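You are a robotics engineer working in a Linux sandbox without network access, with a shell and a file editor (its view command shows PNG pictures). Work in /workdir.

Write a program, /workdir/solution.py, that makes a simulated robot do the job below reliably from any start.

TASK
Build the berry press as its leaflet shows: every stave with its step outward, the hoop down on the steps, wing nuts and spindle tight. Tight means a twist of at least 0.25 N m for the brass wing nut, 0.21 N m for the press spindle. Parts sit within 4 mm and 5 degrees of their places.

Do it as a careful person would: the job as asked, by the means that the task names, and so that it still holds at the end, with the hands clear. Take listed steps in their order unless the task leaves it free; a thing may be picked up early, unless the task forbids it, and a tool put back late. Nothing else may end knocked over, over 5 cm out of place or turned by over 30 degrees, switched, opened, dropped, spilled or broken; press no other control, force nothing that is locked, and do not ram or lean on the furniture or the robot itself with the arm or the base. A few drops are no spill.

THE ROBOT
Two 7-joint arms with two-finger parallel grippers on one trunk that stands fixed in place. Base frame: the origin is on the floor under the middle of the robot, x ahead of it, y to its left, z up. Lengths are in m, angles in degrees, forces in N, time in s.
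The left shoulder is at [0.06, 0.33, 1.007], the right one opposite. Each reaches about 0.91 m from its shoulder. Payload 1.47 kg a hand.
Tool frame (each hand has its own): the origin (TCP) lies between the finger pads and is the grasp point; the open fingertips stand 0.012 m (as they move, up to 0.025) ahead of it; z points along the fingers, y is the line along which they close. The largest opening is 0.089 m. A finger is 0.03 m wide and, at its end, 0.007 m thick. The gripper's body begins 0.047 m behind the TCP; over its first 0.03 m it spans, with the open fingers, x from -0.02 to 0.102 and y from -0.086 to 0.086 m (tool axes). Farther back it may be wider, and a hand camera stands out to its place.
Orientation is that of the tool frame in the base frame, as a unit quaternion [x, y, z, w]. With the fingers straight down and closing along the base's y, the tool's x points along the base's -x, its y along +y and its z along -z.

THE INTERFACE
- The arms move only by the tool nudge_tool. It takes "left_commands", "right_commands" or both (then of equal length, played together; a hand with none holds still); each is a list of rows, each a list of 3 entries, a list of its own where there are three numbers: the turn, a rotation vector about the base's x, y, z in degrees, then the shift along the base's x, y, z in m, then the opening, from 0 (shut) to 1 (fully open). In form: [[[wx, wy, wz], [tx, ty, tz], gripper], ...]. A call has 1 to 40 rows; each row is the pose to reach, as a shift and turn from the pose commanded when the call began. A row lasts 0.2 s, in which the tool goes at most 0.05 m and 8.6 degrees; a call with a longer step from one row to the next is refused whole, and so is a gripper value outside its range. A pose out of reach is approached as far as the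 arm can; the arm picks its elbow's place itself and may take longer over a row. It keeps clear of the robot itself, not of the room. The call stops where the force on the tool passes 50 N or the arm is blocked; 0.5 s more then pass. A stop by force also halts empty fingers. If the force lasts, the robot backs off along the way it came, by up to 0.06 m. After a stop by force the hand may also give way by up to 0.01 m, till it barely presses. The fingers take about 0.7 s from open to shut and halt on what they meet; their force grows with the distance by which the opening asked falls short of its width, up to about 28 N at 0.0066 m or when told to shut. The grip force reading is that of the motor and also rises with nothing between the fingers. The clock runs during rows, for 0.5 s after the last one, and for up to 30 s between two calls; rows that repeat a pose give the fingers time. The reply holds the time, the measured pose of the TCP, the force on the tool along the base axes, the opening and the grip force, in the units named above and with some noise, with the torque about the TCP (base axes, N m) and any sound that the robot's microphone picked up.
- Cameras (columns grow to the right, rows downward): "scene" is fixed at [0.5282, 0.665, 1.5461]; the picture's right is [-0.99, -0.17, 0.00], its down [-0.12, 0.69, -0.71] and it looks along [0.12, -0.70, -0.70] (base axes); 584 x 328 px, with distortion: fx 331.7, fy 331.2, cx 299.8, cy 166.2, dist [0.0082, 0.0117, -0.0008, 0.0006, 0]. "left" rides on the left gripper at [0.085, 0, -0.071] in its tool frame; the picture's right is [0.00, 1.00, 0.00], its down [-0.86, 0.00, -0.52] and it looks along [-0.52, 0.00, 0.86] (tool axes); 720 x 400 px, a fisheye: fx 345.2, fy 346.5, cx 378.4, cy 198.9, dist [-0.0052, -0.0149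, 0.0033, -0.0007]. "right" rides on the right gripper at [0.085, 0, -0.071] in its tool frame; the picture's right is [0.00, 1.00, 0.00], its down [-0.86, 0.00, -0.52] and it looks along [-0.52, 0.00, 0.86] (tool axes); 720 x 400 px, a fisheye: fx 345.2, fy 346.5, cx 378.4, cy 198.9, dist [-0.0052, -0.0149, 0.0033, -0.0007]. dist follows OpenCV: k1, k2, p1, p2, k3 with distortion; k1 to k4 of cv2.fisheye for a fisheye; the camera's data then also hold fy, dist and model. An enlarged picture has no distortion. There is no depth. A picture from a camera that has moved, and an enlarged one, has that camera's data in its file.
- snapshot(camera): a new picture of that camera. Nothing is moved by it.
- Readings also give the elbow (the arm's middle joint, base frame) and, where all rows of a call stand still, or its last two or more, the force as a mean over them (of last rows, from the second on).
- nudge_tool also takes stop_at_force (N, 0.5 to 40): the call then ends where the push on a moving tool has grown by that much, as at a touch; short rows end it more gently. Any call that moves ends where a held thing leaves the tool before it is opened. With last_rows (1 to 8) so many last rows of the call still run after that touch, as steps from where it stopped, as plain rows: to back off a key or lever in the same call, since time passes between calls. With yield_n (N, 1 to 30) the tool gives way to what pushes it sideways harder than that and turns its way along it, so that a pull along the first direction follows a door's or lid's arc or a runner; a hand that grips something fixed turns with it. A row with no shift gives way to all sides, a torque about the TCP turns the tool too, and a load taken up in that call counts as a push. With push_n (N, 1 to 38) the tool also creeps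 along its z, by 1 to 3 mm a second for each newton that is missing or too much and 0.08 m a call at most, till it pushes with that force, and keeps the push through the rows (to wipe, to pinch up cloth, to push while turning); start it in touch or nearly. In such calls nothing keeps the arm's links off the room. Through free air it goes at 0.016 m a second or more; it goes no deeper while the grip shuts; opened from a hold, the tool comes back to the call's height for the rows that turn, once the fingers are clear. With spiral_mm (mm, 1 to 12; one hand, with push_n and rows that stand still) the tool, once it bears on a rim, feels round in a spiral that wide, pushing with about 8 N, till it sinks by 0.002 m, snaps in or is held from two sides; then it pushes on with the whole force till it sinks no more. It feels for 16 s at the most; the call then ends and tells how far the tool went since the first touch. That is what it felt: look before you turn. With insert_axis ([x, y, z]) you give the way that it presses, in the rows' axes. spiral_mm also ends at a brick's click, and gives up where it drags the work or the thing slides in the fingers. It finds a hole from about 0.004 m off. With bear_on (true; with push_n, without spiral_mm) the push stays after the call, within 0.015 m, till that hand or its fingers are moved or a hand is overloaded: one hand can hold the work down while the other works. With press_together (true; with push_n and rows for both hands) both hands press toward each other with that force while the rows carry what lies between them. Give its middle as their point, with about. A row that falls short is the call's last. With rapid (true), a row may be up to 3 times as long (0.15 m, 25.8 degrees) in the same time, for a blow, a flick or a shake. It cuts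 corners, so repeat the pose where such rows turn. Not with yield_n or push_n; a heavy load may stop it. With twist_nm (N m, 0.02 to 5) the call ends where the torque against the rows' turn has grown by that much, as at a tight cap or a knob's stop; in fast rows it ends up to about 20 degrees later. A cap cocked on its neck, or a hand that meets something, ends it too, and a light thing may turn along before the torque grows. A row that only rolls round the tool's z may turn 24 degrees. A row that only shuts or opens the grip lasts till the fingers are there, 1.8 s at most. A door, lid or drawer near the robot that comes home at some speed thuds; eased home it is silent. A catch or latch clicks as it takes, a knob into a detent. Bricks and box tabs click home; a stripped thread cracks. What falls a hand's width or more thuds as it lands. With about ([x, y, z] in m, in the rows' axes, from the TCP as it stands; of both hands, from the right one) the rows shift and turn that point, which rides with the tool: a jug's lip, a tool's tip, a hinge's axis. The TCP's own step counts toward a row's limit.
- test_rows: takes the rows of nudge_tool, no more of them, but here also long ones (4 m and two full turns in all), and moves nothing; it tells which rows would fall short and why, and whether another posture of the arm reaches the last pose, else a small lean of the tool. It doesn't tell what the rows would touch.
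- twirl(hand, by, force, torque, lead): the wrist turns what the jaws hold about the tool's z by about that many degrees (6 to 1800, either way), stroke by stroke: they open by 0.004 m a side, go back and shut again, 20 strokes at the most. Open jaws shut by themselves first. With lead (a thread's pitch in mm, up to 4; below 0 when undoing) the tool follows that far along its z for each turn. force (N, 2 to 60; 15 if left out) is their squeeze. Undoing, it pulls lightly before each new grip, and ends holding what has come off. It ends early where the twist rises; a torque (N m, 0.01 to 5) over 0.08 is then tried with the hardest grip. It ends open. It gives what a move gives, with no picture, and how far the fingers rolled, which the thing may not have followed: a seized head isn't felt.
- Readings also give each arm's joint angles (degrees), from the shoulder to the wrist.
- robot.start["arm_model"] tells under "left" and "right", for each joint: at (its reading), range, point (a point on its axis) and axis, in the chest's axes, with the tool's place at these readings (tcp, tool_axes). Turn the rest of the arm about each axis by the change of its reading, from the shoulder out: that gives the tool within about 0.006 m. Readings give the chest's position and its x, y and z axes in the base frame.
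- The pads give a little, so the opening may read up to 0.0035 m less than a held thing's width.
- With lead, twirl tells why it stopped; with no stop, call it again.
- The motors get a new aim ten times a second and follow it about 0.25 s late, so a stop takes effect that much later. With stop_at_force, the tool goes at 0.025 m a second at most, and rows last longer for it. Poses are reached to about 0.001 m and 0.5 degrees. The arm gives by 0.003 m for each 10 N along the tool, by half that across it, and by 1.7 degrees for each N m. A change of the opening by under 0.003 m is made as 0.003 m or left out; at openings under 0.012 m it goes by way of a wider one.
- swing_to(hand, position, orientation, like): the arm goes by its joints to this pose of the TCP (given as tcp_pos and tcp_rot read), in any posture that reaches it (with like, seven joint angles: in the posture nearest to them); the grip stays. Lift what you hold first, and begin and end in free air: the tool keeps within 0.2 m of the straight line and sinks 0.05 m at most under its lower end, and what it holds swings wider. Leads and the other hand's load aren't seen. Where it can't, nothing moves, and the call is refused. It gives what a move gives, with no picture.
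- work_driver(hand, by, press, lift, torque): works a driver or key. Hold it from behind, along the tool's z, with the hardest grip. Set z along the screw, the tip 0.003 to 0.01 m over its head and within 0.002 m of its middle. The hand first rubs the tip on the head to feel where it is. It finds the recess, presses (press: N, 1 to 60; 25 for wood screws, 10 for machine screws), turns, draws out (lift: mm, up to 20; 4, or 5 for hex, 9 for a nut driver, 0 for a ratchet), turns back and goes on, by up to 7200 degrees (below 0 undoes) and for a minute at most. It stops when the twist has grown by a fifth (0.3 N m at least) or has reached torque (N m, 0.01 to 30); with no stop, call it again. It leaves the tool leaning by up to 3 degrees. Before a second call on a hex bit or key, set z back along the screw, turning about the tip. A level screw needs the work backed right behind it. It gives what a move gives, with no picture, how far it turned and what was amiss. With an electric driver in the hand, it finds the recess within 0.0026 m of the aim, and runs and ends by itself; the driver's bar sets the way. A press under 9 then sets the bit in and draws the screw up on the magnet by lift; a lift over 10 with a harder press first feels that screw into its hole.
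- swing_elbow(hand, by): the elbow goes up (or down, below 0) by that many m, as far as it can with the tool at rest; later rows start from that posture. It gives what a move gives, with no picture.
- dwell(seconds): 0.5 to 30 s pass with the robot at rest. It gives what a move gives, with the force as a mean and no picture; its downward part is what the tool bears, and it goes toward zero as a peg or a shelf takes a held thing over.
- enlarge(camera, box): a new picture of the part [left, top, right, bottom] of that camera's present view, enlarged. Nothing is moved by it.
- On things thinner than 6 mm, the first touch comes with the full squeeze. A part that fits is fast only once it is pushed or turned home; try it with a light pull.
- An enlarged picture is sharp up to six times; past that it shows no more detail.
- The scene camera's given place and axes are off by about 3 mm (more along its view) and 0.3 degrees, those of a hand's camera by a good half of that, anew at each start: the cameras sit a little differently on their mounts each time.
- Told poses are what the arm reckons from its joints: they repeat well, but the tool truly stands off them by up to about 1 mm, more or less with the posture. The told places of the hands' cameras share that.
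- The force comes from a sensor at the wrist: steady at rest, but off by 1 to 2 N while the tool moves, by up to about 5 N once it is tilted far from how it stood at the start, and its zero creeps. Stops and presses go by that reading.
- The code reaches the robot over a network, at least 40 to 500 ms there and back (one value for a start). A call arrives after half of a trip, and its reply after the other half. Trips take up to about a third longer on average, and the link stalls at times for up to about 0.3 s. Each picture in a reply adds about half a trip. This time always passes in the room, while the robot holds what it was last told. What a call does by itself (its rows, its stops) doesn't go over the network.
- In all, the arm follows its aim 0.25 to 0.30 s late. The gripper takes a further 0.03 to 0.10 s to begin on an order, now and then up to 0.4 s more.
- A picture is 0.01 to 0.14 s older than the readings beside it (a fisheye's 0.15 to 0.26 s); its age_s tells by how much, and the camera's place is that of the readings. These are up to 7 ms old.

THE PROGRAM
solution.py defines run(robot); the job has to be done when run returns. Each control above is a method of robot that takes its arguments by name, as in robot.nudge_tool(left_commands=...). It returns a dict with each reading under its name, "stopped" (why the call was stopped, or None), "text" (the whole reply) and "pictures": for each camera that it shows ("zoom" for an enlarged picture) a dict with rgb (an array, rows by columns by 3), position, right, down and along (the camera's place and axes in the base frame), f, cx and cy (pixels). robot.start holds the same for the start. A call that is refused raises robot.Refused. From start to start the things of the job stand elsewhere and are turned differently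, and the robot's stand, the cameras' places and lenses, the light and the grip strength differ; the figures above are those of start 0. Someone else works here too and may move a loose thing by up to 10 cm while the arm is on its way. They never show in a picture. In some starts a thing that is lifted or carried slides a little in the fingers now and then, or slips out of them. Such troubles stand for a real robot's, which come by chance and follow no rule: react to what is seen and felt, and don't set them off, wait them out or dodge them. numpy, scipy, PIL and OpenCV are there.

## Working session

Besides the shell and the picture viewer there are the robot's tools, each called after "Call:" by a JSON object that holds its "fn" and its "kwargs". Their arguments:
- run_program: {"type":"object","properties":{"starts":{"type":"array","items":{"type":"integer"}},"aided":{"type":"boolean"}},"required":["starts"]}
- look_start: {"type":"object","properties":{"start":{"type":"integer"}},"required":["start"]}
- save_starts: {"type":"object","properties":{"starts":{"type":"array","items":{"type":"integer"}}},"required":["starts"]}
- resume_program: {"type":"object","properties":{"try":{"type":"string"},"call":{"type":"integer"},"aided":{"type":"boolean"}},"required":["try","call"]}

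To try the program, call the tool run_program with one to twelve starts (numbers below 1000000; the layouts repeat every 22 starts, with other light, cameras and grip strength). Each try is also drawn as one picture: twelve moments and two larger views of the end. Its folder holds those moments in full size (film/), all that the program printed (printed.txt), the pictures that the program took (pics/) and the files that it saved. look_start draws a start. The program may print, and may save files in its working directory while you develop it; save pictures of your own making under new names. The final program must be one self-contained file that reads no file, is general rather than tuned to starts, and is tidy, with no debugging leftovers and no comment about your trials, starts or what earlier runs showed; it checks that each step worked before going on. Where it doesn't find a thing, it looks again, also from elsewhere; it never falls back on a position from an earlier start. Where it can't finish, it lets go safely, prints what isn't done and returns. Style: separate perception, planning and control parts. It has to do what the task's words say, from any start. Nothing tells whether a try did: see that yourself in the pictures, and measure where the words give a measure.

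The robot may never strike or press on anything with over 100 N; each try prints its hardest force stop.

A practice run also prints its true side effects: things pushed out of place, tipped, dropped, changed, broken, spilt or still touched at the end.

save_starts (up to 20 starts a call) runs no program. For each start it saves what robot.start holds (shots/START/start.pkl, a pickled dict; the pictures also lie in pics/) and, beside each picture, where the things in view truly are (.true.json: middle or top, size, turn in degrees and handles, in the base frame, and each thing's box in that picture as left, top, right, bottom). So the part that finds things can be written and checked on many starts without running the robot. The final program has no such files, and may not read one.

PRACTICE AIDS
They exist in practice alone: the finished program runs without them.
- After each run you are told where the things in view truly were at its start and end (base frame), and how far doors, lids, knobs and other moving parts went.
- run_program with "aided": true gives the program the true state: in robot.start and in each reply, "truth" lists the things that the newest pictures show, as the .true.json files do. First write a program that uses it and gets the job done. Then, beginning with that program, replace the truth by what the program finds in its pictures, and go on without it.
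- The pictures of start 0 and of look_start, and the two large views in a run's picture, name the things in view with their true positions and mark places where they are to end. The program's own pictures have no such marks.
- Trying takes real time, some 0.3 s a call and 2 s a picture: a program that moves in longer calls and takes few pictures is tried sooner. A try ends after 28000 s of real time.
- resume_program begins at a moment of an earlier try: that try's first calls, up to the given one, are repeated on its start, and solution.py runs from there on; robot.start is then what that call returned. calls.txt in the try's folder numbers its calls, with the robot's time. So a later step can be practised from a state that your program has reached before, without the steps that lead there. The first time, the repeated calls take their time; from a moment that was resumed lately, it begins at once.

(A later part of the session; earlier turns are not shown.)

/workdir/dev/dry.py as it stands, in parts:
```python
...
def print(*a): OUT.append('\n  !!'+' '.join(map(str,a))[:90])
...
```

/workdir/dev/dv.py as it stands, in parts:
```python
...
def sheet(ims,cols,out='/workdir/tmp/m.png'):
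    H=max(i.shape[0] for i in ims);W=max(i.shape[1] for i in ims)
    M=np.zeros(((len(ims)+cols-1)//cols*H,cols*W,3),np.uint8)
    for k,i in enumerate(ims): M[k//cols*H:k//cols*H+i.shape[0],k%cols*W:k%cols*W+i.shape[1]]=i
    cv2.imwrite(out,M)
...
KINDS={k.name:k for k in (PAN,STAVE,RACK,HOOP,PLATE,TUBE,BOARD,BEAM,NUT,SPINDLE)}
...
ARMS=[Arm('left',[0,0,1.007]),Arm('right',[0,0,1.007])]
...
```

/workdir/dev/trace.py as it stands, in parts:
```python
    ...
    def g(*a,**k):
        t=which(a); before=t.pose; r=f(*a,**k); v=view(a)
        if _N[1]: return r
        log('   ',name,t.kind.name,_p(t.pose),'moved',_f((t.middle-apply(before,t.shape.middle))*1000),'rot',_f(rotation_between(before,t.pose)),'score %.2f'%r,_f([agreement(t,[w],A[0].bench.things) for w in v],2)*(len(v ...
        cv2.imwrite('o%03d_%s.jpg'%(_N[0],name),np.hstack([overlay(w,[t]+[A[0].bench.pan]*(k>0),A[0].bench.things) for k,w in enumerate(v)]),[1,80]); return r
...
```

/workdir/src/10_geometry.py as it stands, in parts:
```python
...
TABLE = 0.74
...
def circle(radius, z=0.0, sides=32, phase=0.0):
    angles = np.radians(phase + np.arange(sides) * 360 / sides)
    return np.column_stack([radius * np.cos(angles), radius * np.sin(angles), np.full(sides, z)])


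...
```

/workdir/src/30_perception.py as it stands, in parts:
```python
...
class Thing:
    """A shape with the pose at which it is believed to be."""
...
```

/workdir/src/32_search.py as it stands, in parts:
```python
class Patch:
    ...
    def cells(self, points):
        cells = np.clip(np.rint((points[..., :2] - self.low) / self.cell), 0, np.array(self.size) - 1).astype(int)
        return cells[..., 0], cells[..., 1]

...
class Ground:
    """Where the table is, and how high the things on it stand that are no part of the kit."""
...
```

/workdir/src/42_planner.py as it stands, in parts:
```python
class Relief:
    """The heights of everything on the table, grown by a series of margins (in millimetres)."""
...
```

```bash
cd /workdir && cat dev/dry.py dev/trace.py dev/dv.py dev/sum.py dev/lg.sh dev/ed.py dev/state.py build.sh; ls runs tmp | head -150
```

```text
"""planner-only dry run: python dev/dry.py LAYOUT..."""
import glob,sys,pickle,time,traceback,os
for f in sorted(glob.glob('/workdir/src/[1-9]*.py')): exec(compile(open(f).read(),f,'exec'))
KINDS={k.name:k for k in (PAN,STAVE,RACK,HOOP,PLATE,TUBE,BOARD,BEAM,NUT,SPINDLE)}
def tilt(p): return round(angle_between(p[:3,2],-Z))
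OUT=[]
def print(*a): OUT.append('\n  !!'+' '.join(map(str,a))[:90])
def put(h,p,q=None):
    r=h.readings; r[h.side+'_tcp_pos']=p[:3,3]; r[h.side+'_tcp_rot']=Rotation.from_matrix(p[:3,:3]).as_quat(); h.aim=p
    if q is not None: r[h.side+'_joint angles']=q
    if h.load: h.load.pose=p@h.hold
def play(h,poses,**o):
    for p in poses:
        q=h.arm.posture(p,h.reading('joint angles')[6]); put(h,p,q and q.joints)
        if q is None: OUT.append('UNREACH')
    h.readings[h.side+'_opening']=h.width or W[0]
W=[0]; Hand.play=play; Hand.look=lambda *a:None; Hand.swing=lambda h,q:(put(h,h.arm.pose(q),q),OUT.append('swing'))
_feel=Hand.feel; Hand.feel=lambda h,t,f,beyond=0:_feel(h,t,f)
refit=lambda *a:1; Bench.watch=lambda *a:None; Bench.measure=lambda *a:True
def fit_seated(t,place,*a): t.pose=frame(place[:3,3],t.pose[:3,1],Z); return 1
Hand.screw=lambda *a:True
def locate(b,part,place):
    hand=min((h for h in b.hands if not h.load),key=lambda h:norm(place-h.arm.shoulder)); b.views_over(b.use(hand.arm),[(max(place[0],.46),place[1])])
Bench.locate=locate
_g=Handler.grasp
def grasp(s,part,t):
    W[0]=t.grasp.width; own=hand_points(t.grasp.width,t.grasp.opening); R=s.bench.relief(part)
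    if part.kind is not STAVE or t.cost>4: OUT.append('%s:%s%.1f/%d>%d/r%d,%d%s'%(part.kind.name[:3],'LR'[t.arm.sign<0],t.cost,tilt(t.start@t.grasp.tool),tilt(t.end@t.grasp.tool),*(R.clearance(apply(p@t.grasp.tool,own)) for p in(t.start,t.end)),'/w%d'%(t.grasp.width*1000)*(t.grasp.width!=part.kind.grips[0][2])))
    return _g(s,part,t)
Handler.grasp=grasp
class R: Refused=KeyError
def dry(L,edit=None,first=0):
    R.start={'chest position':[0,0,1.007],'pictures':{'left':1,'right':1}}
    for s in('left','right'): R.start.update({s+'_tcp_pos':[0,0,0],s+'_tcp_rot':[0,0,0,1],s+'_opening':.0888,s+'_ft_force':[0,0,0]})
    A=Assembly(R); b=A.bench; th,inl,h=pickle.load(open(f'/workdir/tmp/W_{L:02d}.pkl','rb')); b.ground=Ground.__new__(Ground); b.ground.inland,b.ground.heights=inl,h
    b.things=[Thing(KINDS[n],p) for n,p in th]; b.take_stock=lambda:None
    for h in b.hands: p=b.rest_pose(h); put(h,p,h.arm.posture(p).joints)
    if edit: edit(A)
    t0=time.process_time(); OUT.clear()
    try: A.build(); A.withdraw()
    except (Setback,Impasse) as e: print('FAILED',e,A.seats[0].name)
    except Exception: traceback.print_exc()
    sys.stdout.write('L%d %ds %s\n'%(L,time.process_time()-t0,' '.join(k for k,_ in itertools.groupby(OUT)))); sys.stdout.flush()
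    return A
if __name__=='__main__' and 'dry' in sys.argv[0]:
    for L in sys.argv[1:]: dry(int(L))
import pickle,time,traceback,os,builtins
def _f(a,n=1): return ' '.join('%.*f'%(n,x) for x in np.ravel(a))
def _p(p): return '(%s y%.1f t%.1f)'%(_f(p[:3,3]*1000),heading(p[:3,0]),min(angle_between(p[:3,2],Z),angle_between(p[:3,2],-Z)))
_N=[0,0,0]; _T0=time.time(); _LOG=open('log.txt','w'); A=[None]
def log(*a): builtins.print(*a,file=_LOG,flush=True)
def print(*a):
    log('!! PRINT',_N[0],*a)
    if A[0].bench.ground: save('print')
_call=Hand.call
def call(self,control,**a):
    old=self.readings.get('truth'); r=_call(self,control,**a); _N[0]+=1
    if control=='enlarge' and _N[2]: self.readings['truth']=(old or [])+(r.get('truth') or [])
    _N[2]=control=='enlarge'
    o={k:v for k,v in a.items() if 'commands' not in k and k not in('hand','camera','position','orientation','like','insert_axis')}
    n=len(a.get(self.side+'_commands',[])); E=''
    if n and not r['stopped'] and set(o)<={'stop_at_force'}:
        w,t,_=a[self.side+'_commands'][-1]; e=(self.pose-displaced(self.aim,w,t))[:3,3]*1000
        if norm(e)>2: E='e '+_f(e)
        if norm(e)>3.5 and norm(self.reading('ft_force'))<6: E+=' SHORT J '+_f(self.reading('joint angles'),0)
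    if control=='enlarge': log('#%d look'%_N[0],self.side[0],a['box'])
    else: log('#%d t%.0f'%(_N[0],r['t']),control[:5],self.side[0],n,o or '',_p(self.pose),'F',_f(self.reading('ft_force')),'M',_f(self.reading('moment'),2),'w%.1f'%(self.reading('opening')*1000),'j7 %.0f'%self.reading('joint angles')[6],E+(' TANGLED '+_f(self.reading('joint angles'),0))*bool(self.tangled),(r['stopped'] or '').split('): ')[-1][:45])
    txt=' | '.join(l for l in r['text'].split('\n') if l.strip() and not l.startswith(('left_','right_','chest','t:','stopped in','truth')) and 'joints allow' not in l and 'mean' not in l)
    if txt and control!='enlarge': log('   TEXT',txt[:400])
    return r
Hand.call=call
def overlay(view,things,others):
    im=view.rgb[:,:,::-1].copy()
    for t in things:
        for u in view.project(apply(t.pose,t.shape.points[view.edges_of(t,others)])): cv2.circle(im,tuple(np.round(u*16).astype(int)),14,(0,255,0),-1,cv2.LINE_AA,4)
    return im
def truth_of(t):
    tr=[x for x in A[0].bench.hands[0].readings.get('truth') or [] if t.kind.name in x['name']]
    if not tr: return ''
    x=min(tr,key=lambda x:norm(t.middle-x['centre']))
    return 'TRUTH d '+_f((t.middle-x['centre'])*1000)+' dyaw %.1f tilt %s'%(wrapped(heading(t.pose[:3,0])-x.get('yaw',0),t.kind.period or 1e-3),x.get('tilt'))
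def traced(f,name,which,view):
    def g(*a,**k):
        t=which(a); before=t.pose; r=f(*a,**k); v=view(a)
        if _N[1]: return r
        log('   ',name,t.kind.name,_p(t.pose),'moved',_f((t.middle-apply(before,t.shape.middle))*1000),'rot',_f(rotation_between(before,t.pose)),'score %.2f'%r,_f([agreement(t,[w],A[0].bench.things) for w in v],2)*(len(v)>1),truth_of(t))
        cv2.imwrite('o%03d_%s.jpg'%(_N[0],name),np.hstack([overlay(w,[t]+[A[0].bench.pan]*(k>0),A[0].bench.things) for k,w in enumerate(v)]),[1,80]); return r
    return g
refit=traced(refit,'refit',lambda a:a[0],lambda a:a[1]); fit_held=traced(fit_held,'held',lambda a:a[0],lambda a:a[3]); fit_seated=traced(fit_seated,'seated',lambda a:a[0],lambda a:a[3])
Bench.register=traced(Bench.register,'register',lambda a:a[0].pan,lambda a:[a[1]])
_align=align
def align(v,t,o):
    b=v.pose; r=_align(v,t,o); log('    align pan moved',_f((apply(b@inverse(v.pose),t.middle)-t.middle)*1000),'rot',_f(rotation_between(v.pose,b),2),'score %.2f'%r); return r
_track=track
def track(search,movable,things,wanted):
    old={t:t.middle for t in movable}; _N[1]=1; r=_track(search,movable,things,wanted); _N[1]=0
    for t in movable:
        if t is wanted or norm(t.middle-old[t])>.004: log('    TRACK',t.kind.name,'*'*(t is wanted),_p(t.pose),'moved',_f((t.middle-old[t])*1000),'like %.2f'%t.likeness,truth_of(t))
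    cv2.imwrite('o%03d_track.jpg'%_N[0],np.hstack([overlay(v,movable,things) for v in search.views[:2]]),[1,80]); return r
KINDS={k.name:k for k in (PAN,STAVE,RACK,HOOP,PLATE,TUBE,BOARD,BEAM,NUT,SPINDLE)}
def save(tag=''):
    b=A[0].bench
    pickle.dump(([(t.kind.name,t.pose,t in b.built) for t in b.things],b.ground.inland.astype(np.float16),b.ground.heights.astype(np.float32),[(h.mount,h.width,b.things.index(h.load) if h.load else None,h.hold) for h in b.hands]),open('s%03d.pkl'%_N[0],'wb'))
    if tag!='print': log('== SAVE',_N[0],tag,'real %.0f cpu %.0f'%(time.time()-_T0,time.process_time()))
def restore(b,blob,n):
    import base64,zlib
    th,inl,h,hs=pickle.loads(zlib.decompress(base64.b85decode(blob))); b.ground=Ground.__new__(Ground); b.ground.inland,b.ground.heights=inl.astype(float),h
    b.things=[Thing(KINDS[k],p) for k,p,_ in th]; b.built={t:inverse(th[0][1])@t.pose for t,x in zip(b.things,th) if x[2]}
    for hand,(m,w,l,ho) in zip(b.hands,hs): hand.mount,hand.width,hand.load,hand.hold=m,w,None if l is None else b.things[l],ho
    _N[0]=n
_persist=Handler.persist
def persist(self,step,*a):
    if step.__name__=='lift_beam':
        save('survey'); log('FOUND',[(t.kind.name,_p(t.pose),round(t.likeness,2)) for t in self.bench.things if t.kind is not STAVE],'staves',_f([t.likeness for t in self.bench.loose(STAVE)],2))
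    if 'STATE' in globals() and self.bench.built and not a: return
    _persist(self,step,*a); save(step.__name__+' '+(a[0].name if a else ''))
Handler.persist=persist
_init=Assembly.__init__
def init(self,robot):
    _init(self,robot); A[0]=self
    if 'STATE' in globals(): self.bench.take_stock=lambda:restore(self.bench,*STATE)
    if 'FIRST' in globals(): self.seats=self.seats[FIRST:]
Assembly.__init__=init
_run=run
def run(robot):
    try: _run(robot)
    except Exception: log('!! '+traceback.format_exc())
    builtins.print(' '*3000)
import json,glob,cv2,numpy as np,inspect,sys,time
for f in sorted(glob.glob('/workdir/src/[1-4]*.py')): exec(compile(open(f).read(),f,'exec'))
def pic(f):
    f=f.replace('.png',''); j=json.load(open(f+'.json')); j={k:(np.array(v) if isinstance(v,list) else v) for k,v in j.items()}
    j['rgb']=cv2.imread(f+'.png')[:,:,::-1].copy(); return j
def mnt(c): return shift(c[:3])@turn(np.degrees(c[3:6]))
def draw(view,things,s=1,others=None,crop=False):
    im=cv2.resize(view.rgb[:,:,::-1].copy(),None,fx=s,fy=s,interpolation=cv2.INTER_CUBIC)
    for t in things:
        i=view.edges_of(t,things if others is None else others)
        for u in view.project(apply(t.pose,t.shape.points[i])):
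            cv2.circle(im,tuple(np.round(((u+.5)*s-.5)*16).astype(int)),14,(0,255,0),-1,cv2.LINE_AA,4)
    return im
def sheet(ims,cols,out='/workdir/tmp/m.png'):
    H=max(i.shape[0] for i in ims);W=max(i.shape[1] for i in ims)
    M=np.zeros(((len(ims)+cols-1)//cols*H,cols*W,3),np.uint8)
    for k,i in enumerate(ims): M[k//cols*H:k//cols*H+i.shape[0],k%cols*W:k%cols*W+i.shape[1]]=i
    cv2.imwrite(out,M)
def show(p): return np.round(p[:3,3]*1000,1).tolist(),round(float(heading(p[:3,0])),1),np.round(p[:3,2],4).tolist()
def fit_dims(make,names,items,widths=(1.0,.6,.35,.25),mount=None,posefree=(1,1,1,1,1,1),extra=False,fixed={}):
    """items: list of (pose, views, others). Fits shape dims (+poses, +camera mount)."""
    from scipy.spatial import cKDTree
    cover=Shape._cover; Shape._cover=lambda s,x:None
    par={n:inspect.signature(make).parameters[n].default for n in names}; par.update(fixed)
    poses=[i[0] for i in items]; ex=np.zeros(3)
    for w in widths:
      for it in range(2):
        sh=make(**par); alt=[make(**{**par,n:par[n]+.05}) for n in names]
        J=[];r=[];W=[]
        for k,(p0,views,others) in enumerate(items):
            th=Thing(None,poses[k],sh)
            for m in match_edges(th,views,others,2.5*w*MM):
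                miss,tr=m.misses(th.pose,w*MM); P,G=m.gradient(th.pose)
                cols=[]
                for a in alt:
                    d,i=cKDTree(a.points).query(m.points); dp=a.points[i]-m.points
                    dp-=(dp*a.tangents[i]).sum(1)[:,None]*a.tangents[i]; dp[norm(dp,axis=1)>.15*MM]=0
                    cols.append(((dp@th.pose[:3,:3].T)*G).sum(1)/(.05*MM))
                Jp=np.zeros((len(P),6*len(items))); Jp[:,6*k:6*k+6]=np.hstack([G,np.cross(P-th.pose[:3,3],G)*10])*posefree
                Rc=m.view.pose[:3,:3]
                Jc=-np.hstack([G@Rc,np.cross(P-m.view.eye,G)@Rc*3])*(mount is not None)
                Je=np.c_[m.across/m.scale*1000,((m.view.project(P)-m.view.centre)*m.across).sum(1)/m.scale*3]*extra
                J.append(np.hstack([np.array(cols).T.reshape(len(P),-1),Jp,Jc,Je]));r.append(miss);W.append(tr)
        J=np.vstack(J);r=np.concatenate(r);W=np.concatenate(W)
        d=np.linalg.solve(J.T*W@J+np.eye(J.shape[1])*.02,J.T*W@r)
        for n,x in zip(names,d): par[n]+=x/MM
        d=d[len(names):]
        for k in range(len(items)): poses[k]=displaced(poses[k],np.degrees(d[6*k+3:6*k+6]*10),d[6*k:6*k+3])
        if mount is not None:
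            mount=mount@shift(d[-9:-6])@turn(np.degrees(d[-6:-3]*3)); ex+=d[-3:]*[1000,1000,3]
            for v in {id(v):v for i in items for v in i[1]}.values(): v.pose=v.told@mount; v.centre=v.centre+d[-3:-1]*1000; v.focal*=1+3*d[-1]
    print(make.__name__,{k:round(float(v),2) for k,v in par.items()},'trust %.2f rms %.3f'%(W.mean(),np.sqrt((W*r*r).sum()/W.sum())/MM),ex if extra else '')
    for p in poses[:3]: print('  ',show(p))
    Shape._cover=cover
    return sh,poses,mount
def fk(a,q):
    q=np.array(q,float); q[::2]*=-a.sign
    R3=(turn(Z*q[0])@turn(Y*q[1])@turn(Z*q[2]))[:3,:3];R4=R3@turn(Y*q[3])[:3,:3];R6=R4@(turn(Z*q[4])@turn(Y*q[5]))[:3,:3]
    T=shift(a.shoulder+R3@a.UPPER+R4@a.FORE+R6@a.HAND);T[:3,:3]=R6@turn(Z*(q[6]+180))[:3,:3];return T
CAMERA = frame([0.085, 0, -0.071], [-0.856, 0, -0.517], [-0.517, 0, 0.856])
def told_cam(h):
    t=CAMERA.copy(); t[:3,3]=[.0844,.0004,-.071] if h=='left' else [.0841,-.0013,-.0711]; return t
def finger_mount(files,h):
    vs=[View(pic(f),np.eye(4)) for f in files]; told=told_cam(h)
    for v in vs: v.pose=told
    t=Thing(None,np.eye(4),fingertips_shape()); a=fit_pose(t,vs,reach=6*MM,slack=(5,5,5,.05,.05,.05),finest=.15*MM)
    return inverse(told)@inverse(t.pose)@told,a
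def hview(f,h,m,w=89):
    v=View(pic(f),m); v.fingers=[Thing(None,v.told@inverse(told_cam(h)),gripper_shape(w))]; return v
def survey_views(run):
    fs=sorted(glob.glob(f'/workdir/runs/{run}/pics/*zoom.png'))
    groups={'left':fs[0:4:2],'right':fs[1:4:2]} if run<'010' else {'left':fs[:3],'right':fs[3:6]}
    vs=[]
    for h,g in groups.items():
        m,a=finger_mount(g,h); vs+=[hview(f,h,m) for f in g]
    return vs
SURVEYS=[r.split('/')[-1] for r in sorted(glob.glob('/workdir/runs/009*')+glob.glob('/workdir/runs/01[012]*')) if len(glob.glob(r+'/pics/*zoom.png'))>=4]
def crop(v,t,n=450,others=[]):
    u=v.project(apply(t.pose,t.shape.corners)); c=(u.min(0)+u.max(0))/2; r=np.ptp(u,axis=0).max()/2*1.25; s=n/(2*r)
    w=View.__new__(View); w.__dict__.update(v.__dict__); w.rgb=cv2.warpAffine(v.rgb,np.array([[s,0,n/2-s*c[0]],[0,s,n/2-s*c[1]]]),(n,n),flags=cv2.INTER_CUBIC); w.focal=v.focal*s; w.centre=(v.centre-c)*s+n/2
    return draw(w,[t],others=others)
KINDS={k.name:k for k in (PAN,STAVE,RACK,HOOP,PLATE,TUBE,BOARD,BEAM,NUT,SPINDLE)}
def world(run):
    import pickle
    th,inl,h=pickle.load(open(f'/workdir/tmp/w_{run}.pkl','rb')); g=Ground.__new__(Ground); g.inland,g.heights=inl,h
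    return [Thing(KINDS[n],p) for n,p in th],g
ARMS=[Arm('left',[0,0,1.007]),Arm('right',[0,0,1.007])]
def state(run,n):
    import pickle
    th,inl,h,hs=pickle.load(open(glob.glob(f'/workdir/runs/{run}*/s{n:03d}.pkl')[0],'rb')); g=Ground.__new__(Ground); g.inland,g.heights=inl.astype(float),h
    return [Thing(KINDS[x[0]],x[1]) for x in th],g,hs
def tp(p): return np.round(p[:3,3]*1000).tolist(),round(float(heading(p[:3,0]))),round(float(angle_between(p[:3,2],-Z)))
def runviews(run,a,b,mounts=None,w=89):
    """views of calls a..b of a traced run"""
    import re,pickle
    d=glob.glob(f'/workdir/runs/{run}*')[0]; fs=sorted(glob.glob(d+'/pics/*zoom.png')); L=[]; W={'l':89,'r':89}
    for l in open(d+'/log.txt'):
        m=re.match(r'#(\d+) look (.)',l)
        if m: L.append((int(m[1]),{'l':'left','r':'right'}[m[2]],W[m[2]]))
        m=re.match(r'#\d+ t\d+ \S+ (.) .* w(\S+) j7',l)
        if m: W[m[1]]=int(np.clip(round(float(m[2])),1,89))
    if mounts is None:
        ss=sorted(glob.glob(d+'/s*.pkl'))
        if ss: mounts=dict(zip(('left','right'),[h[0] for h in pickle.load(open(ss[0],'rb'))[3]]))
        else: mounts={h:finger_mount([f for f,l in zip(fs[:8],L) if l[1]==h],h)[0] for h in('left','right')}
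    return [hview(f,h,mounts[h],w) for f,(n,h,w) in zip(fs,L) if a<=n<=b]
import sys,re,glob,os
V=int(os.environ.get('V',0))
for d in sorted(sum((glob.glob(f'/workdir/runs/{a}*') for a in sys.argv[1].split(',')),[])):
    print('=====',d.split('/')[-1],end=' '); out=[]; odd=False; lines=0; last=''; tw=[]
    for l in open(d+'/log.txt'):
        l=l.rstrip(); m=re.search(r'\(([-\d. ]+) y.*M (\S+) (\S+) (\S+) w(\S+) j7 (\S+)',l)
        if l[:1]=='#': n=l.split(' ')[0]
        if l.startswith('== SAVE'):
            if odd or V: print('\n'+re.sub(' +real.*','',l[8:]).replace('install ',''),'|',' '.join(out)[:900],end=' ')
            if 'tighten' in l: print('{%d turns %s}'%(sum(o[0]=='z' for o in out),' '.join(tw[-3:])),end=' ')
            out=[]; odd=False; last=l; tw=[]
        elif l.startswith('!!'): out.append('\n   '+l[3:140].replace('PRINT ','').replace('Setback: ','')); odd=True
        elif 'twist_nm' in l: out.append('z%s%s'%(m[1].split()[2],'*' if 'torque' in l else ''))
        elif m and re.match(r'#\d+ t\d+ nudge . 1 ',l): tw.append(m[4].replace('0.','.'))
        elif 'spiral_mm' in l: out.append(n+'SPIRAL'+('+' if 'sank' in l else '-')); odd=True
        elif 'TANGLED' in l: out.append(n+'TANGLED'); odd=True
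        elif 'TRACK' in l: out.append('\n'+l); odd|='pan *' not in l
        elif 'score' in l:
            s=float(re.search(r'score (\S+)',l)[1]); mv=max(abs(float(x)) for x in re.search(r'moved (.*) rot',l)[1].split()); k=l.split()[0]
            o=s<.62 or mv>3 and k not in('seated','align'); odd|=o
            if o or V or k not in('align','register'): out.append('%s%.2f'%(k[:3],s)+('(%.0fmm)'%mv if mv>3 else ''))
        elif 'TEXT' in l and 'since the first' not in l: out.append(n+'['+l[8:].replace('approached as far as the arm can: ','')[:70]+']'); odd=True
        elif m and re.search('passed|blocked|force on the tool (is|was)',l): out.append(n+l[-46:]); odd=True
        elif not l.startswith(('#',' ','FOUND')) or l.startswith('  File'): out.append('\n'+l[:150]); odd=True
    print(' '.join(out)[-1500:],last[last.find('real'):])
#!/bin/bash
# lg.sh RUN from to
f=$(ls -d /workdir/runs/$1*|head -1)/log.txt
awk -v a=$2 -v b=${3:-99999} '/^#/{n=substr($1,2)+0} n>=a&&n<=b' $f | grep -v "^#[0-9]* look" | sed "s/ nudge//; s/{'stop_at_force': \([0-9.]*\)}/g\1/; s/the force on the tool changed by as much as w/TOUCH/" | if [ -z "$M" ]; then sed 's/ M [-0-9. ]*w/ w/'; else cat; fi | cut -c1-${W:-165}
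import glob
def sub(old,new,count=1):
    hits=[f for f in sorted(glob.glob('/workdir/src/*.py')) if old in open(f).read()]
    assert len(hits)==1 and (count!=1 or open(hits[0]).read().count(old)==1),(hits,old)
    s=open(hits[0]).read(); open(hits[0],'w').write(s.replace(old,new))
def between(a,b,new):
    hits=[f for f in sorted(glob.glob('/workdir/src/*.py')) if a in open(f).read()]
    assert len(hits)==1,(hits,a)
    s=open(hits[0]).read(); assert s.count(a)==1,a; i=s.index(a); j=s.index(b,i+1) if b else len(s); open(hits[0],'w').write(s[:i]+new+s[j:])
import sys,base64,zlib,glob
f=glob.glob('/workdir/runs/%s*/**/s%03d.pkl'%(sys.argv[1],int(sys.argv[2])),recursive=True)[0]
open('/workdir/tmp/state.py','w').write('STATE=(%r,%d)\n'%(base64.b85encode(zlib.compress(open(f,'rb').read())),int(sys.argv[2])))
#!/bin/bash
# usage: build.sh [extra files appended]
cd /workdir; cat src/[1-9]*.py "$@" > solution.py; python -c "import ast;ast.parse(open('/workdir/solution.py').read())"; wc -l solution.py
runs:
002_start1
004_start0
005_start0
006_start15
008_start15
009_start22
009_start23
009_start24
009_start25
009_start26
009_start27
009_start28
009_start29
009_start30
009_start31
009_start32
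010_start29
010_start33
011_start31
011_start34
011_start38
012_start23
012_start24
013_start23
013_start24
014_start23
015_start23
016_start23
016_start24
016_start28
017_start28
018_start28
019_start35
019_start36
019_start39
019_start40
020_start44
020_start45
020_start46
020_start47
020_start48
020_start49
020_start50
020_start51
020_start52
020_start53
020_start54
020_start55
021_start45
021_start49
021_start55
021_start56
021_start59
021_start60
021_start63
021_start64
021_start65

tmp:
W_00.pkl
W_01.pkl
W_02.pkl
W_03.pkl
W_04.pkl
W_05.pkl
W_06.pkl
W_07.pkl
W_08.pkl
W_09.pkl
W_10.pkl
W_11.pkl
W_13.pkl
W_14.pkl
W_17.pkl
W_18.pkl
a.py
b.py
cal.py
col.py
col0.pkl
col1.pkl
col2.py
d_009_start22.png
d_009_start23.png
d_009_start24.png
d_009_start25.png
d_009_start26.png
d_009_start27.png
d_009_start28.png
d_009_start30.png
d_009_start32.png
d_010_start29.png
d_010_start33.png
d_011_start31.png
d_011_start34.png
d_011_start38.png
det.py
det0.pkl
det1.pkl
f6.py
hues.pkl
k_019_start35.pkl
k_019_start36.pkl
k_019_start39.pkl
k_019_start40.pkl
k_020_start44.pkl
k_020_start45.pkl
k_020_start46.pkl
k_020_start47.pkl
k_020_start48.pkl
k_020_start49.pkl
k_020_start50.pkl
k_020_start51.pkl
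k_020_start52.pkl
k_020_start53.pkl
k_020_start54.pkl
k_020_start55.pkl
m.png
m2.png
m3.png
mountsFalse.pkl
mountsTrue.pkl
o0.txt
o1.txt
prof.py
sc0.png
sc1.png
state.py
w_009_start22.pkl
w_009_start23.pkl
w_009_start24.pkl
w_009_start25.pkl
w_009_start26.pkl
w_009_start27.pkl
w_009_start28.pkl
w_009_start30.pkl
w_009_start32.pkl
w_010_start29.pkl
w_010_start33.pkl
w_011_start31.pkl
x.py
```

```bash
cd /workdir && ls runs/021_start45 | head -20; for s in 56 59 60 63 64 65; do ls runs/021_start$s/s0[12]*.pkl | head -2; done; python - <<'E'
import pickle,glob,numpy as np
for s in (56,59,60,63,64,65):
    f=sorted(glob.glob(f'runs/021_start{s}/s0*.pkl'))[0]
    th,inl,h,hs=pickle.load(open(f,'rb'))
    pickle.dump(([(x[0],x[1]) for x in th],inl.astype(float),h),open(f'tmp/W_{s%22:02d}.pkl','wb'))
E
ls tmp/W_*; cat mont.py; ls shots/0 shots/0/pics; nproc; free -m
```

```text
calls.txt
film
film.png
log.txt
o022_refit.jpg
o026_track.jpg
o028_refit.jpg
o035_refit.jpg
o060_track.jpg
o063_held.jpg
o070_refit.jpg
o076_register.jpg
o077_held.jpg
o082_register.jpg
o083_seated.jpg
o085_refit.jpg
o092_register.jpg
o093_held.jpg
o098_register.jpg
o099_seated.jpg
runs/021_start56/s020.pkl
runs/021_start56/s027.pkl
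runs/021_start59/s020.pkl
runs/021_start59/s027.pkl
runs/021_start60/s020.pkl
runs/021_start60/s027.pkl
runs/021_start63/s020.pkl
runs/021_start63/s027.pkl
runs/021_start64/s020.pkl
runs/021_start64/s027.pkl
runs/021_start65/s020.pkl
runs/021_start65/s027.pkl
tmp/W_00.pkl
tmp/W_01.pkl
tmp/W_02.pkl
tmp/W_03.pkl
tmp/W_04.pkl
tmp/W_05.pkl
tmp/W_06.pkl
tmp/W_07.pkl
tmp/W_08.pkl
tmp/W_09.pkl
tmp/W_10.pkl
tmp/W_11.pkl
tmp/W_12.pkl
tmp/W_13.pkl
tmp/W_14.pkl
tmp/W_15.pkl
tmp/W_16.pkl
tmp/W_17.pkl
tmp/W_18.pkl
tmp/W_19.pkl
tmp/W_20.pkl
tmp/W_21.pkl
import cv2,sys,numpy as np
out=sys.argv[1]; cols=int(sys.argv[2]); fs=sys.argv[3:]
import os
sc=float(os.environ.get('SC',1))
ims=[cv2.imread(f) for f in fs]
ims=[cv2.resize(i,None,fx=sc,fy=sc,interpolation=cv2.INTER_AREA) for i in ims]
H=max(i.shape[0] for i in ims);W=max(i.shape[1] for i in ims)
rows=(len(ims)+cols-1)//cols
M=np.zeros((rows*H,cols*W,3),np.uint8)
for k,(i,f) in enumerate(zip(ims,fs)):
    i=i.copy();cv2.putText(i,f.split('/')[-1][:-4],(4,14),0,.5,(0,255,255),1)
    M[k//cols*H:k//cols*H+i.shape[0],k%cols*W:k%cols*W+i.shape[1]]=i
cv2.imwrite(out,M)
shots/0:
pics
start.pkl

shots/0/pics:
000_left.json
000_left.png
000_left.true.json
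000_right.json
000_right.png
000_right.true.json
000_scene.json
000_scene.png
000_scene.true.json
2
               total        used        free      shared  buff/cache   available
Mem:            3984         344        3693          13         141        3640
Swap:              0           0           0
```

View /workdir/runs/021_start56/film.png

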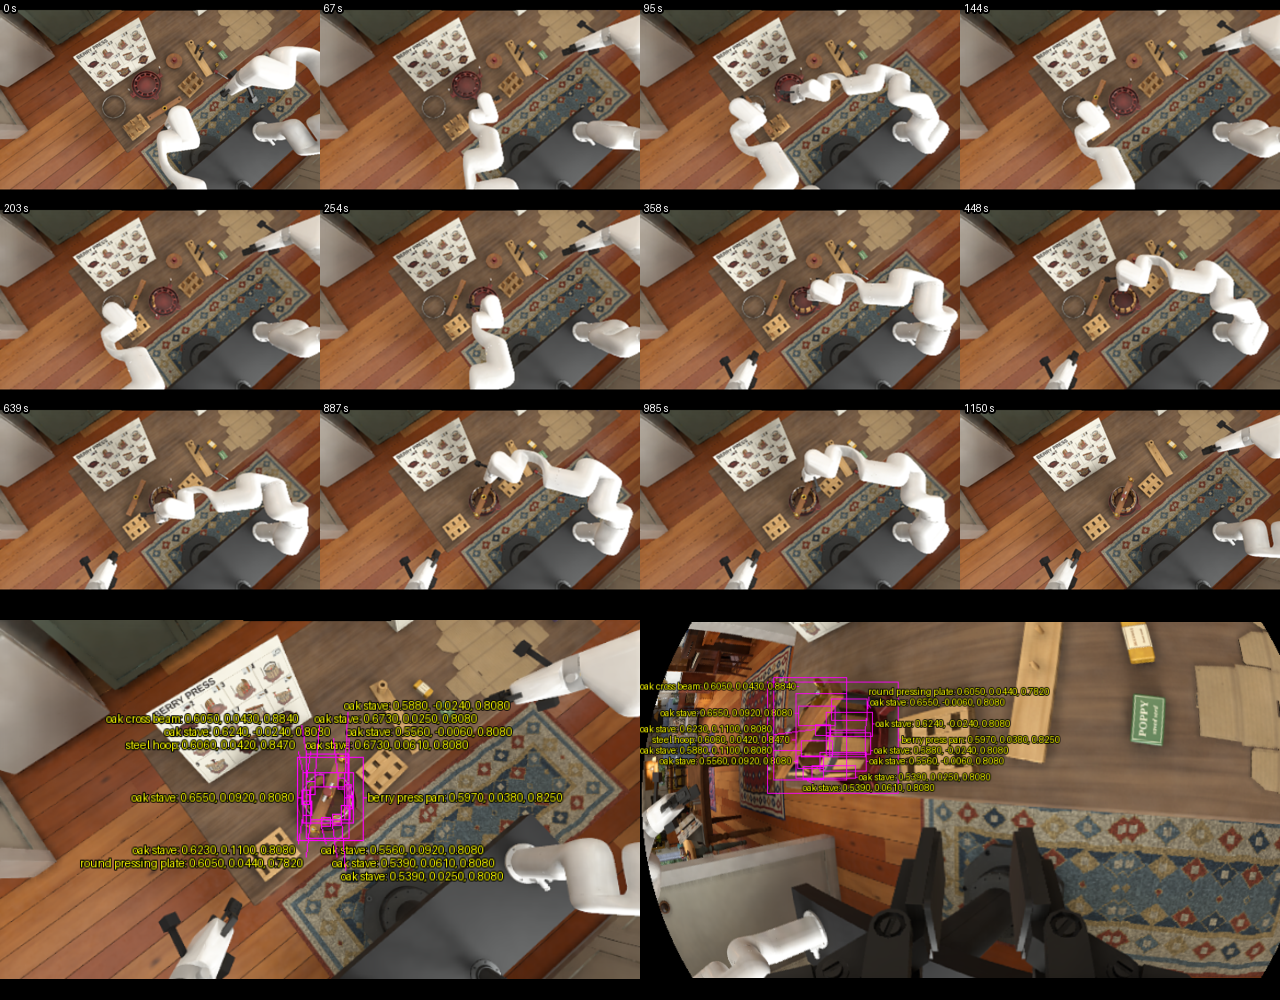

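```bash
cd /workdir && cat >> dev/dv.py <<'E'
def W_(L):
    import pickle
    th,inl,h=pickle.load(open(f'/workdir/tmp/W_{L:02d}.pkl','rb')); g=Ground.__new__(Ground); g.inland,g.heights=inl,h
    return [Thing(KINDS[n],p) for n,p in th],g
def topmap(things,g,s=.45,label='',lo=(.44,-.62),hi=(1.0,.46),pts=()):
    R=Relief(g,things); H=R.levels[1]; a=R.PATCH.cells(np.array([*lo,0])); b=R.PATCH.cells(np.array([*hi,0]))
    im=cv2.applyColorMap(np.clip(np.sqrt(np.maximum(H-TABLE,0)/.2)*255,0,255).astype(np.uint8),cv2.COLORMAP_TURBO)
    off=cv2.resize((g.inland==0).astype(np.uint8),R.PATCH.size[::-1],interpolation=cv2.INTER_NEAREST)>0; im[off&(H<TABLE+.004)]=0
    for arm in ARMS: c=R.PATCH.low; cv2.circle(im,(int((arm.shoulder[1]-c[1])*1000),int((arm.shoulder[0]-c[0])*1000)),660,(200,200,200),1)
    for P in pts: im[R.PATCH.cells(P)]=255
    im=im[a[0]:b[0],a[1]:b[1]][::-1,::-1]; im=cv2.resize(im,None,fx=s,fy=s,interpolation=cv2.INTER_AREA if s<1 else cv2.INTER_NEAREST); cv2.putText(im,label,(4,16),0,.6,(255,255,255),2); return im
E
OMP_NUM_THREADS=1 python - <<'E'
exec(open('dev/dv.py').read())
sheet([topmap(*W_(L),.42,str(L)) for L in range(22)],4)
E
```

```text
(no output)
```

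View /workdir/tmp/m.png

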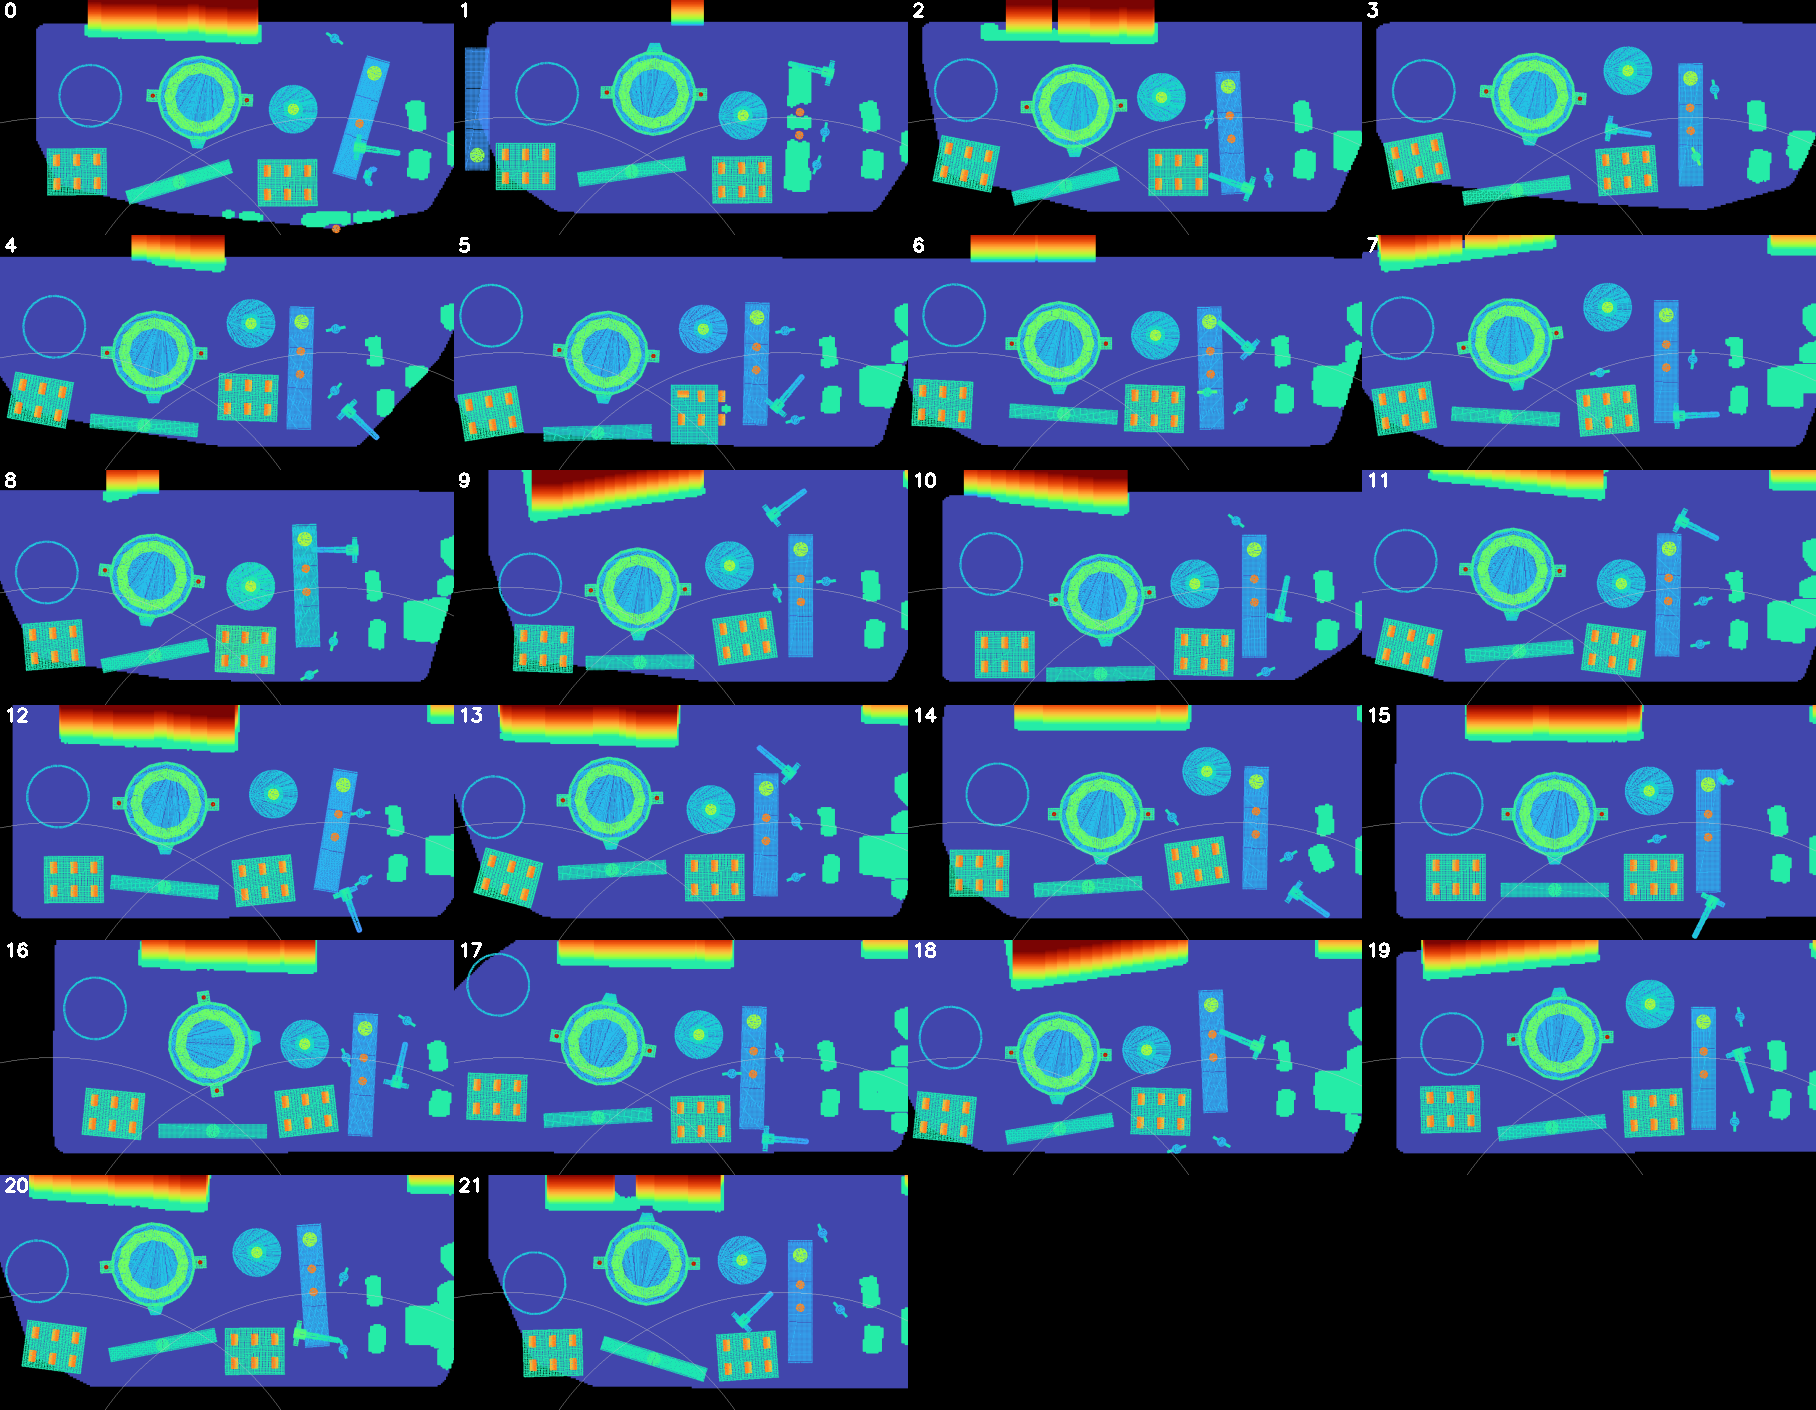

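```bash
cd /workdir && python - <<'E'
import json
for s in range(22):
    j=json.load(open(f'shots/{s}/pics/000_scene.true.json'))
    j=j if isinstance(j,list) else j.get('things',j)
    print(s,[(x['name'],x.get('yaw'),x.get('centre')) for x in j if 'pan' in x['name']])
E
grep -h "TRACK pan" runs/021_start{45,63,65}/log.txt; cat dev/allfind.py; ls runs/020_start44 | head -30
```

```text
0 [('berry press pan', -93.0, [0.757, -0.015, 0.825])]
1 [('berry press pan', -91.0, [0.768, -0.016, 0.825])]
2 [('berry press pan', -89.0, [0.736, 0.065, 0.825])]
3 [('berry press pan', -94.0, [0.765, 0.054, 0.825])]
4 [('berry press pan', -90.0, [0.709, 0.093, 0.825])]
5 [('berry press pan', -94.0, [0.709, 0.095, 0.825])]
6 [('berry press pan', -90.0, [0.73, 0.1, 0.825])]
7 [('berry press pan', -81.0, [0.739, 0.107, 0.825])]
8 [('berry press pan', -97.0, [0.737, 0.1, 0.825])]
9 [('berry press pan', -89.0, [0.705, 0.022, 0.825])]
10 [('berry press pan', -86.0, [0.691, -0.005, 0.825])]
11 [('berry press pan', -91.0, [0.751, 0.102, 0.825])]
12 [('berry press pan', -91.0, [0.754, 0.064, 0.825])]
13 [('berry press pan', -89.0, [0.766, 0.088, 0.825])]
14 [('berry press pan', -90.0, [0.73, 0.0, 0.825])]
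15 [('berry press pan', -90.0, [0.73, 0.0, 0.825])]
16 [('berry press pan', 8.0, [0.752, -0.051, 0.825])]
17 [('berry press pan', -99.0, [0.744, 0.105, 0.825])]
18 [('berry press pan', -91.0, [0.72, 0.102, 0.825])]
19 [('berry press pan', -89.0, [0.756, -0.013, 0.825])]
20 [('berry press pan', -87.0, [0.775, 0.095, 0.825])]
21 [('berry press pan', -91.0, [0.78, 0.0, 0.825])]
    TRACK pan * (605.6 -44.2 739.4 y121.1 t0.0) moved 17.4 10.5 -6.1 like 0.87 TRUTH d 16.8 8.7 -0.1 dyaw -179.9 tilt 0
    TRACK pan * (605.6 -48.9 740.3 y123.7 t0.5) moved 1.4 1.5 -3.1 like 0.82 TRUTH d 16.1 11.7 0.7 dyaw 179.7 tilt 0
    TRACK pan * (603.7 -52.3 739.8 y127.6 t0.7) moved -1.0 -0.6 -3.8 like 0.85 TRUTH d 14.0 12.2 0.2 dyaw 179.6 tilt 0
exec(open('dev/dv.py').read())
import pickle,resource
for f in (sorted(glob.glob('tmp/k_*.pkl'))+sorted(glob.glob('tmp/w_*.pkl')))[int(sys.argv[1])::2]:
    r=f[6:-4]; vs=runviews(r,0,20) if 'k_' in f else survey_views(r); t0=time.process_time()
    th=find_kit(vs); g=Ground(vs,th)
    pickle.dump(([(t.kind.name,t.pose) for t in th],g.inland,g.heights),open(f'tmp/W_{int(r.split("start")[1])%22:02d}.pkl','wb'))
    print(r,{k.name:v for k,v in missing_from(th).items()} or '',' '.join('%s%.2f%s'%(t.kind.name[:2],t.likeness,'/%d'%angle_between(t.pose[:3,2],Z) if t.pose[2,2]<.99 else '') for t in th if t.kind is not STAVE),'st %.2f'%min(t.likeness for t in th if t.kind is STAVE),'%ds %dMB'%(time.process_time()-t0,resource.getrusage(resource.RUSAGE_SELF).ru_maxrss//1024),flush=True)
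calls.txt
film
film.png
log.txt
pics
printed.txt
solution.py
```

```bash
cd /workdir && dev/lg.sh 021_start45 34 64; dev/lg.sh 021_start63 40 50
```

```text
#34 t114 r 22  (724.1 29.6 852.2 y43.8 t29.9) F 0.1 -0.4 0.3 w60.0 j7 -8  
    refit pan (777.0 -17.4 738.7 y-91.0 t0.2) moved -1.0 -1.6 -1.3 rot 0.2 0.0 0.1 score 0.81  TRUTH d -0.4 -1.5 -0.8 dyaw 0.0 tilt 0
#36 t116 r 2  (724.1 27.3 851.7 y43.8 t29.9) F 0.1 -0.4 0.0 w30.0 j7 -8  
#37 t119 r 14 g7 (724.3 27.2 791.1 y44.0 t30.2) F -0.1 -0.6 0.1 w30.0 j7 -9  
#38 t121 r 2  (724.0 27.6 791.4 y43.9 t30.2) F -1.2 0.2 0.5 w22.0 j7 -9  
#39 t122 r 3  (721.7 25.8 791.6 y44.9 t30.1) F 9.5 4.1 -1.4 w22.0 j7 -10 e 3.8 -0.7 -1.0 
#40 t124 r 4  (713.3 21.8 792.7 y47.8 t30.2) F 11.4 2.6 -1.2 w22.0 j7 -14 e 2.5 -1.9 1.3 
#41 t125 r 3  (706.8 19.4 793.7 y49.8 t30.2) F 14.8 1.7 -1.8 w22.0 j7 -15 e 3.1 -1.6 2.2 
#42 t127 r 6  (692.3 14.9 795.1 y53.3 t30.3) F 17.2 0.6 1.4 w21.7 j7 -19 e 2.8 -0.6 3.9 
#43 t130 r 10  (663.5 5.5 796.7 y59.5 t30.5) F 18.5 1.6 5.3 w22.0 j7 -26 e 2.3 0.8 3.6 
#44 t133 r 14  (620.6 -9.7 797.4 y68.6 t29.8) F 21.9 4.6 6.8 w22.4 j7 -34 e 2.1 1.6 2.0 
#45 t137 r 18  (562.7 -31.1 797.1 y78.5 t30.0) F 23.0 5.0 9.6 w23.6 j7 -44  
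#46 t140 r 9  (534.0 -41.9 797.9 y82.5 t29.8) F 23.6 5.0 10.4 w23.6 j7 -47  
#47 t142 r 6 {'yield_n': 2} (534.3 -41.7 797.9 y82.2 t29.1) F 3.8 -0.1 1.3 w23.6 j7 -47  
#48 t143 r 2  (532.1 -40.5 797.2 y82.4 t29.0) F 1.4 -1.1 1.6 w29.3 j7 -47 e -2.2 1.2 -0.7 
#49 t145 r 5  (531.9 -38.8 857.5 y82.4 t29.0) F 0.5 -0.1 0.2 w29.3 j7 -48  
#50 t151 r 23  (480.8 10.6 1050.1 y0.1 t42.9) F 0.3 -0.7 0.0 w88.7 j7 82  TANGLED -90 8 140 122 -54 47 82 
#52 t154 r 10 g15 (481.2 10.4 1079.7 y0.1 t42.9) F -0.2 -0.5 -0.3 w88.7 j7 79  TANGLED -89 10 140 119 -53 51 79 
#53 t155 swing r 0  (539.9 -16.8 1069.3 y1.1 t37.0) F 0.0 -0.3 0.0 w88.7 j7 64  
#54 t157 swing r 0  (604.5 -60.1 1083.1 y0.5 t38.0) F -0.1 -0.4 0.1 w88.7 j7 47  
#55 t158 swing r 0  (666.0 -126.2 1129.2 y-0.5 t45.2) F -0.5 -0.8 0.0 w88.7 j7 32  
#56 t160 swing r 0  (709.5 -216.6 1206.4 y-2.0 t56.3) F 0.2 -0.6 0.0 w88.7 j7 16  
#57 t162 swing r 0  (721.4 -329.4 1304.2 y-0.3 t70.0) F 0.1 -0.4 0.0 w88.7 j7 1  
#58 t165 swing r 0  (617.3 -330.3 1153.0 y-0.1 t14.9) F 0.2 -0.3 0.4 w88.7 j7 0  
#59 t168 r 13  (588.5 -119.4 1052.2 y-0.0 t35.3) F -0.3 -0.6 0.3 w88.7 j7 41  
    TRACK pan * (605.6 -44.2 739.4 y121.1 t0.0) moved 17.4 10.5 -6.1 like 0.87 TRUTH d 16.8 8.7 -0.1 dyaw -179.9 tilt 0
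== SAVE 60 draw_pan_near  real 438 cpu 74
#61 t184 r 13  (500.3 -419.8 1060.0 y-12.9 t38.3) F 0.0 -0.2 0.0 w88.7 j7 -29  
#62 t187 l 12  (660.6 130.0 793.8 y-20.0 t0.1) F -0.1 -0.3 -1.8 w31.9 j7 -3  
    held beam (660.6 129.9 762.4 y160.2 t0.5) moved 0.0 -0.2 -2.6 rot -0.1 -0.3 0.2 score 0.88  TRUTH d 0.5 -0.1 0.4 dyaw 0.2 tilt 0
#64 t189 l 2  (660.4 130.1 793.2 y-20.5 t0.1) F -0.1 -0.1 -1.5 w31.9 j7 -4  
#40 t107 r 5  (535.2 -51.0 796.9 y84.2 t29.8) F 22.3 7.1 10.4 w23.5 j7 -52  
#41 t109 r 6 {'yield_n': 2} (535.3 -50.7 796.9 y83.9 t29.1) F 2.3 -1.8 2.3 w23.5 j7 -51  
#42 t110 r 2  (533.3 -50.1 795.4 y84.5 t29.1) F -0.2 -0.7 0.1 w29.3 j7 -51 e -2.0 0.6 -1.5 
#43 t112 r 5  (533.7 -48.6 855.7 y84.5 t29.1) F -0.5 -0.2 0.2 w29.3 j7 -52  
#44 t117 r 23  (496.8 15.6 1050.9 y-0.3 t41.7) F 0.1 -0.2 0.2 w88.7 j7 78  TANGLED -86 5 134 119 -50 45 78 
#46 t120 r 10 g15 (496.4 15.6 1080.7 y-0.3 t41.7) F -0.1 -0.1 0.3 w88.7 j7 75  TANGLED -85 7 134 116 -49 49 75 
#47 t122 swing r 0  (553.8 -15.7 1081.0 y-0.0 t38.2) F 0.2 -0.5 0.5 w88.7 j7 62  
#48 t123 swing r 0  (615.2 -62.5 1103.6 y0.1 t40.8) F 0.3 -0.1 0.2 w88.7 j7 47  
#49 t124 swing r 0  (670.6 -129.4 1150.3 y-1.1 t47.5) F -0.2 0.0 0.6 w88.7 j7 30  
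#50 t126 swing r 0  (709.9 -219.1 1220.7 y-1.9 t57.7) F -0.4 0.0 0.7 w88.7 j7 17  
```

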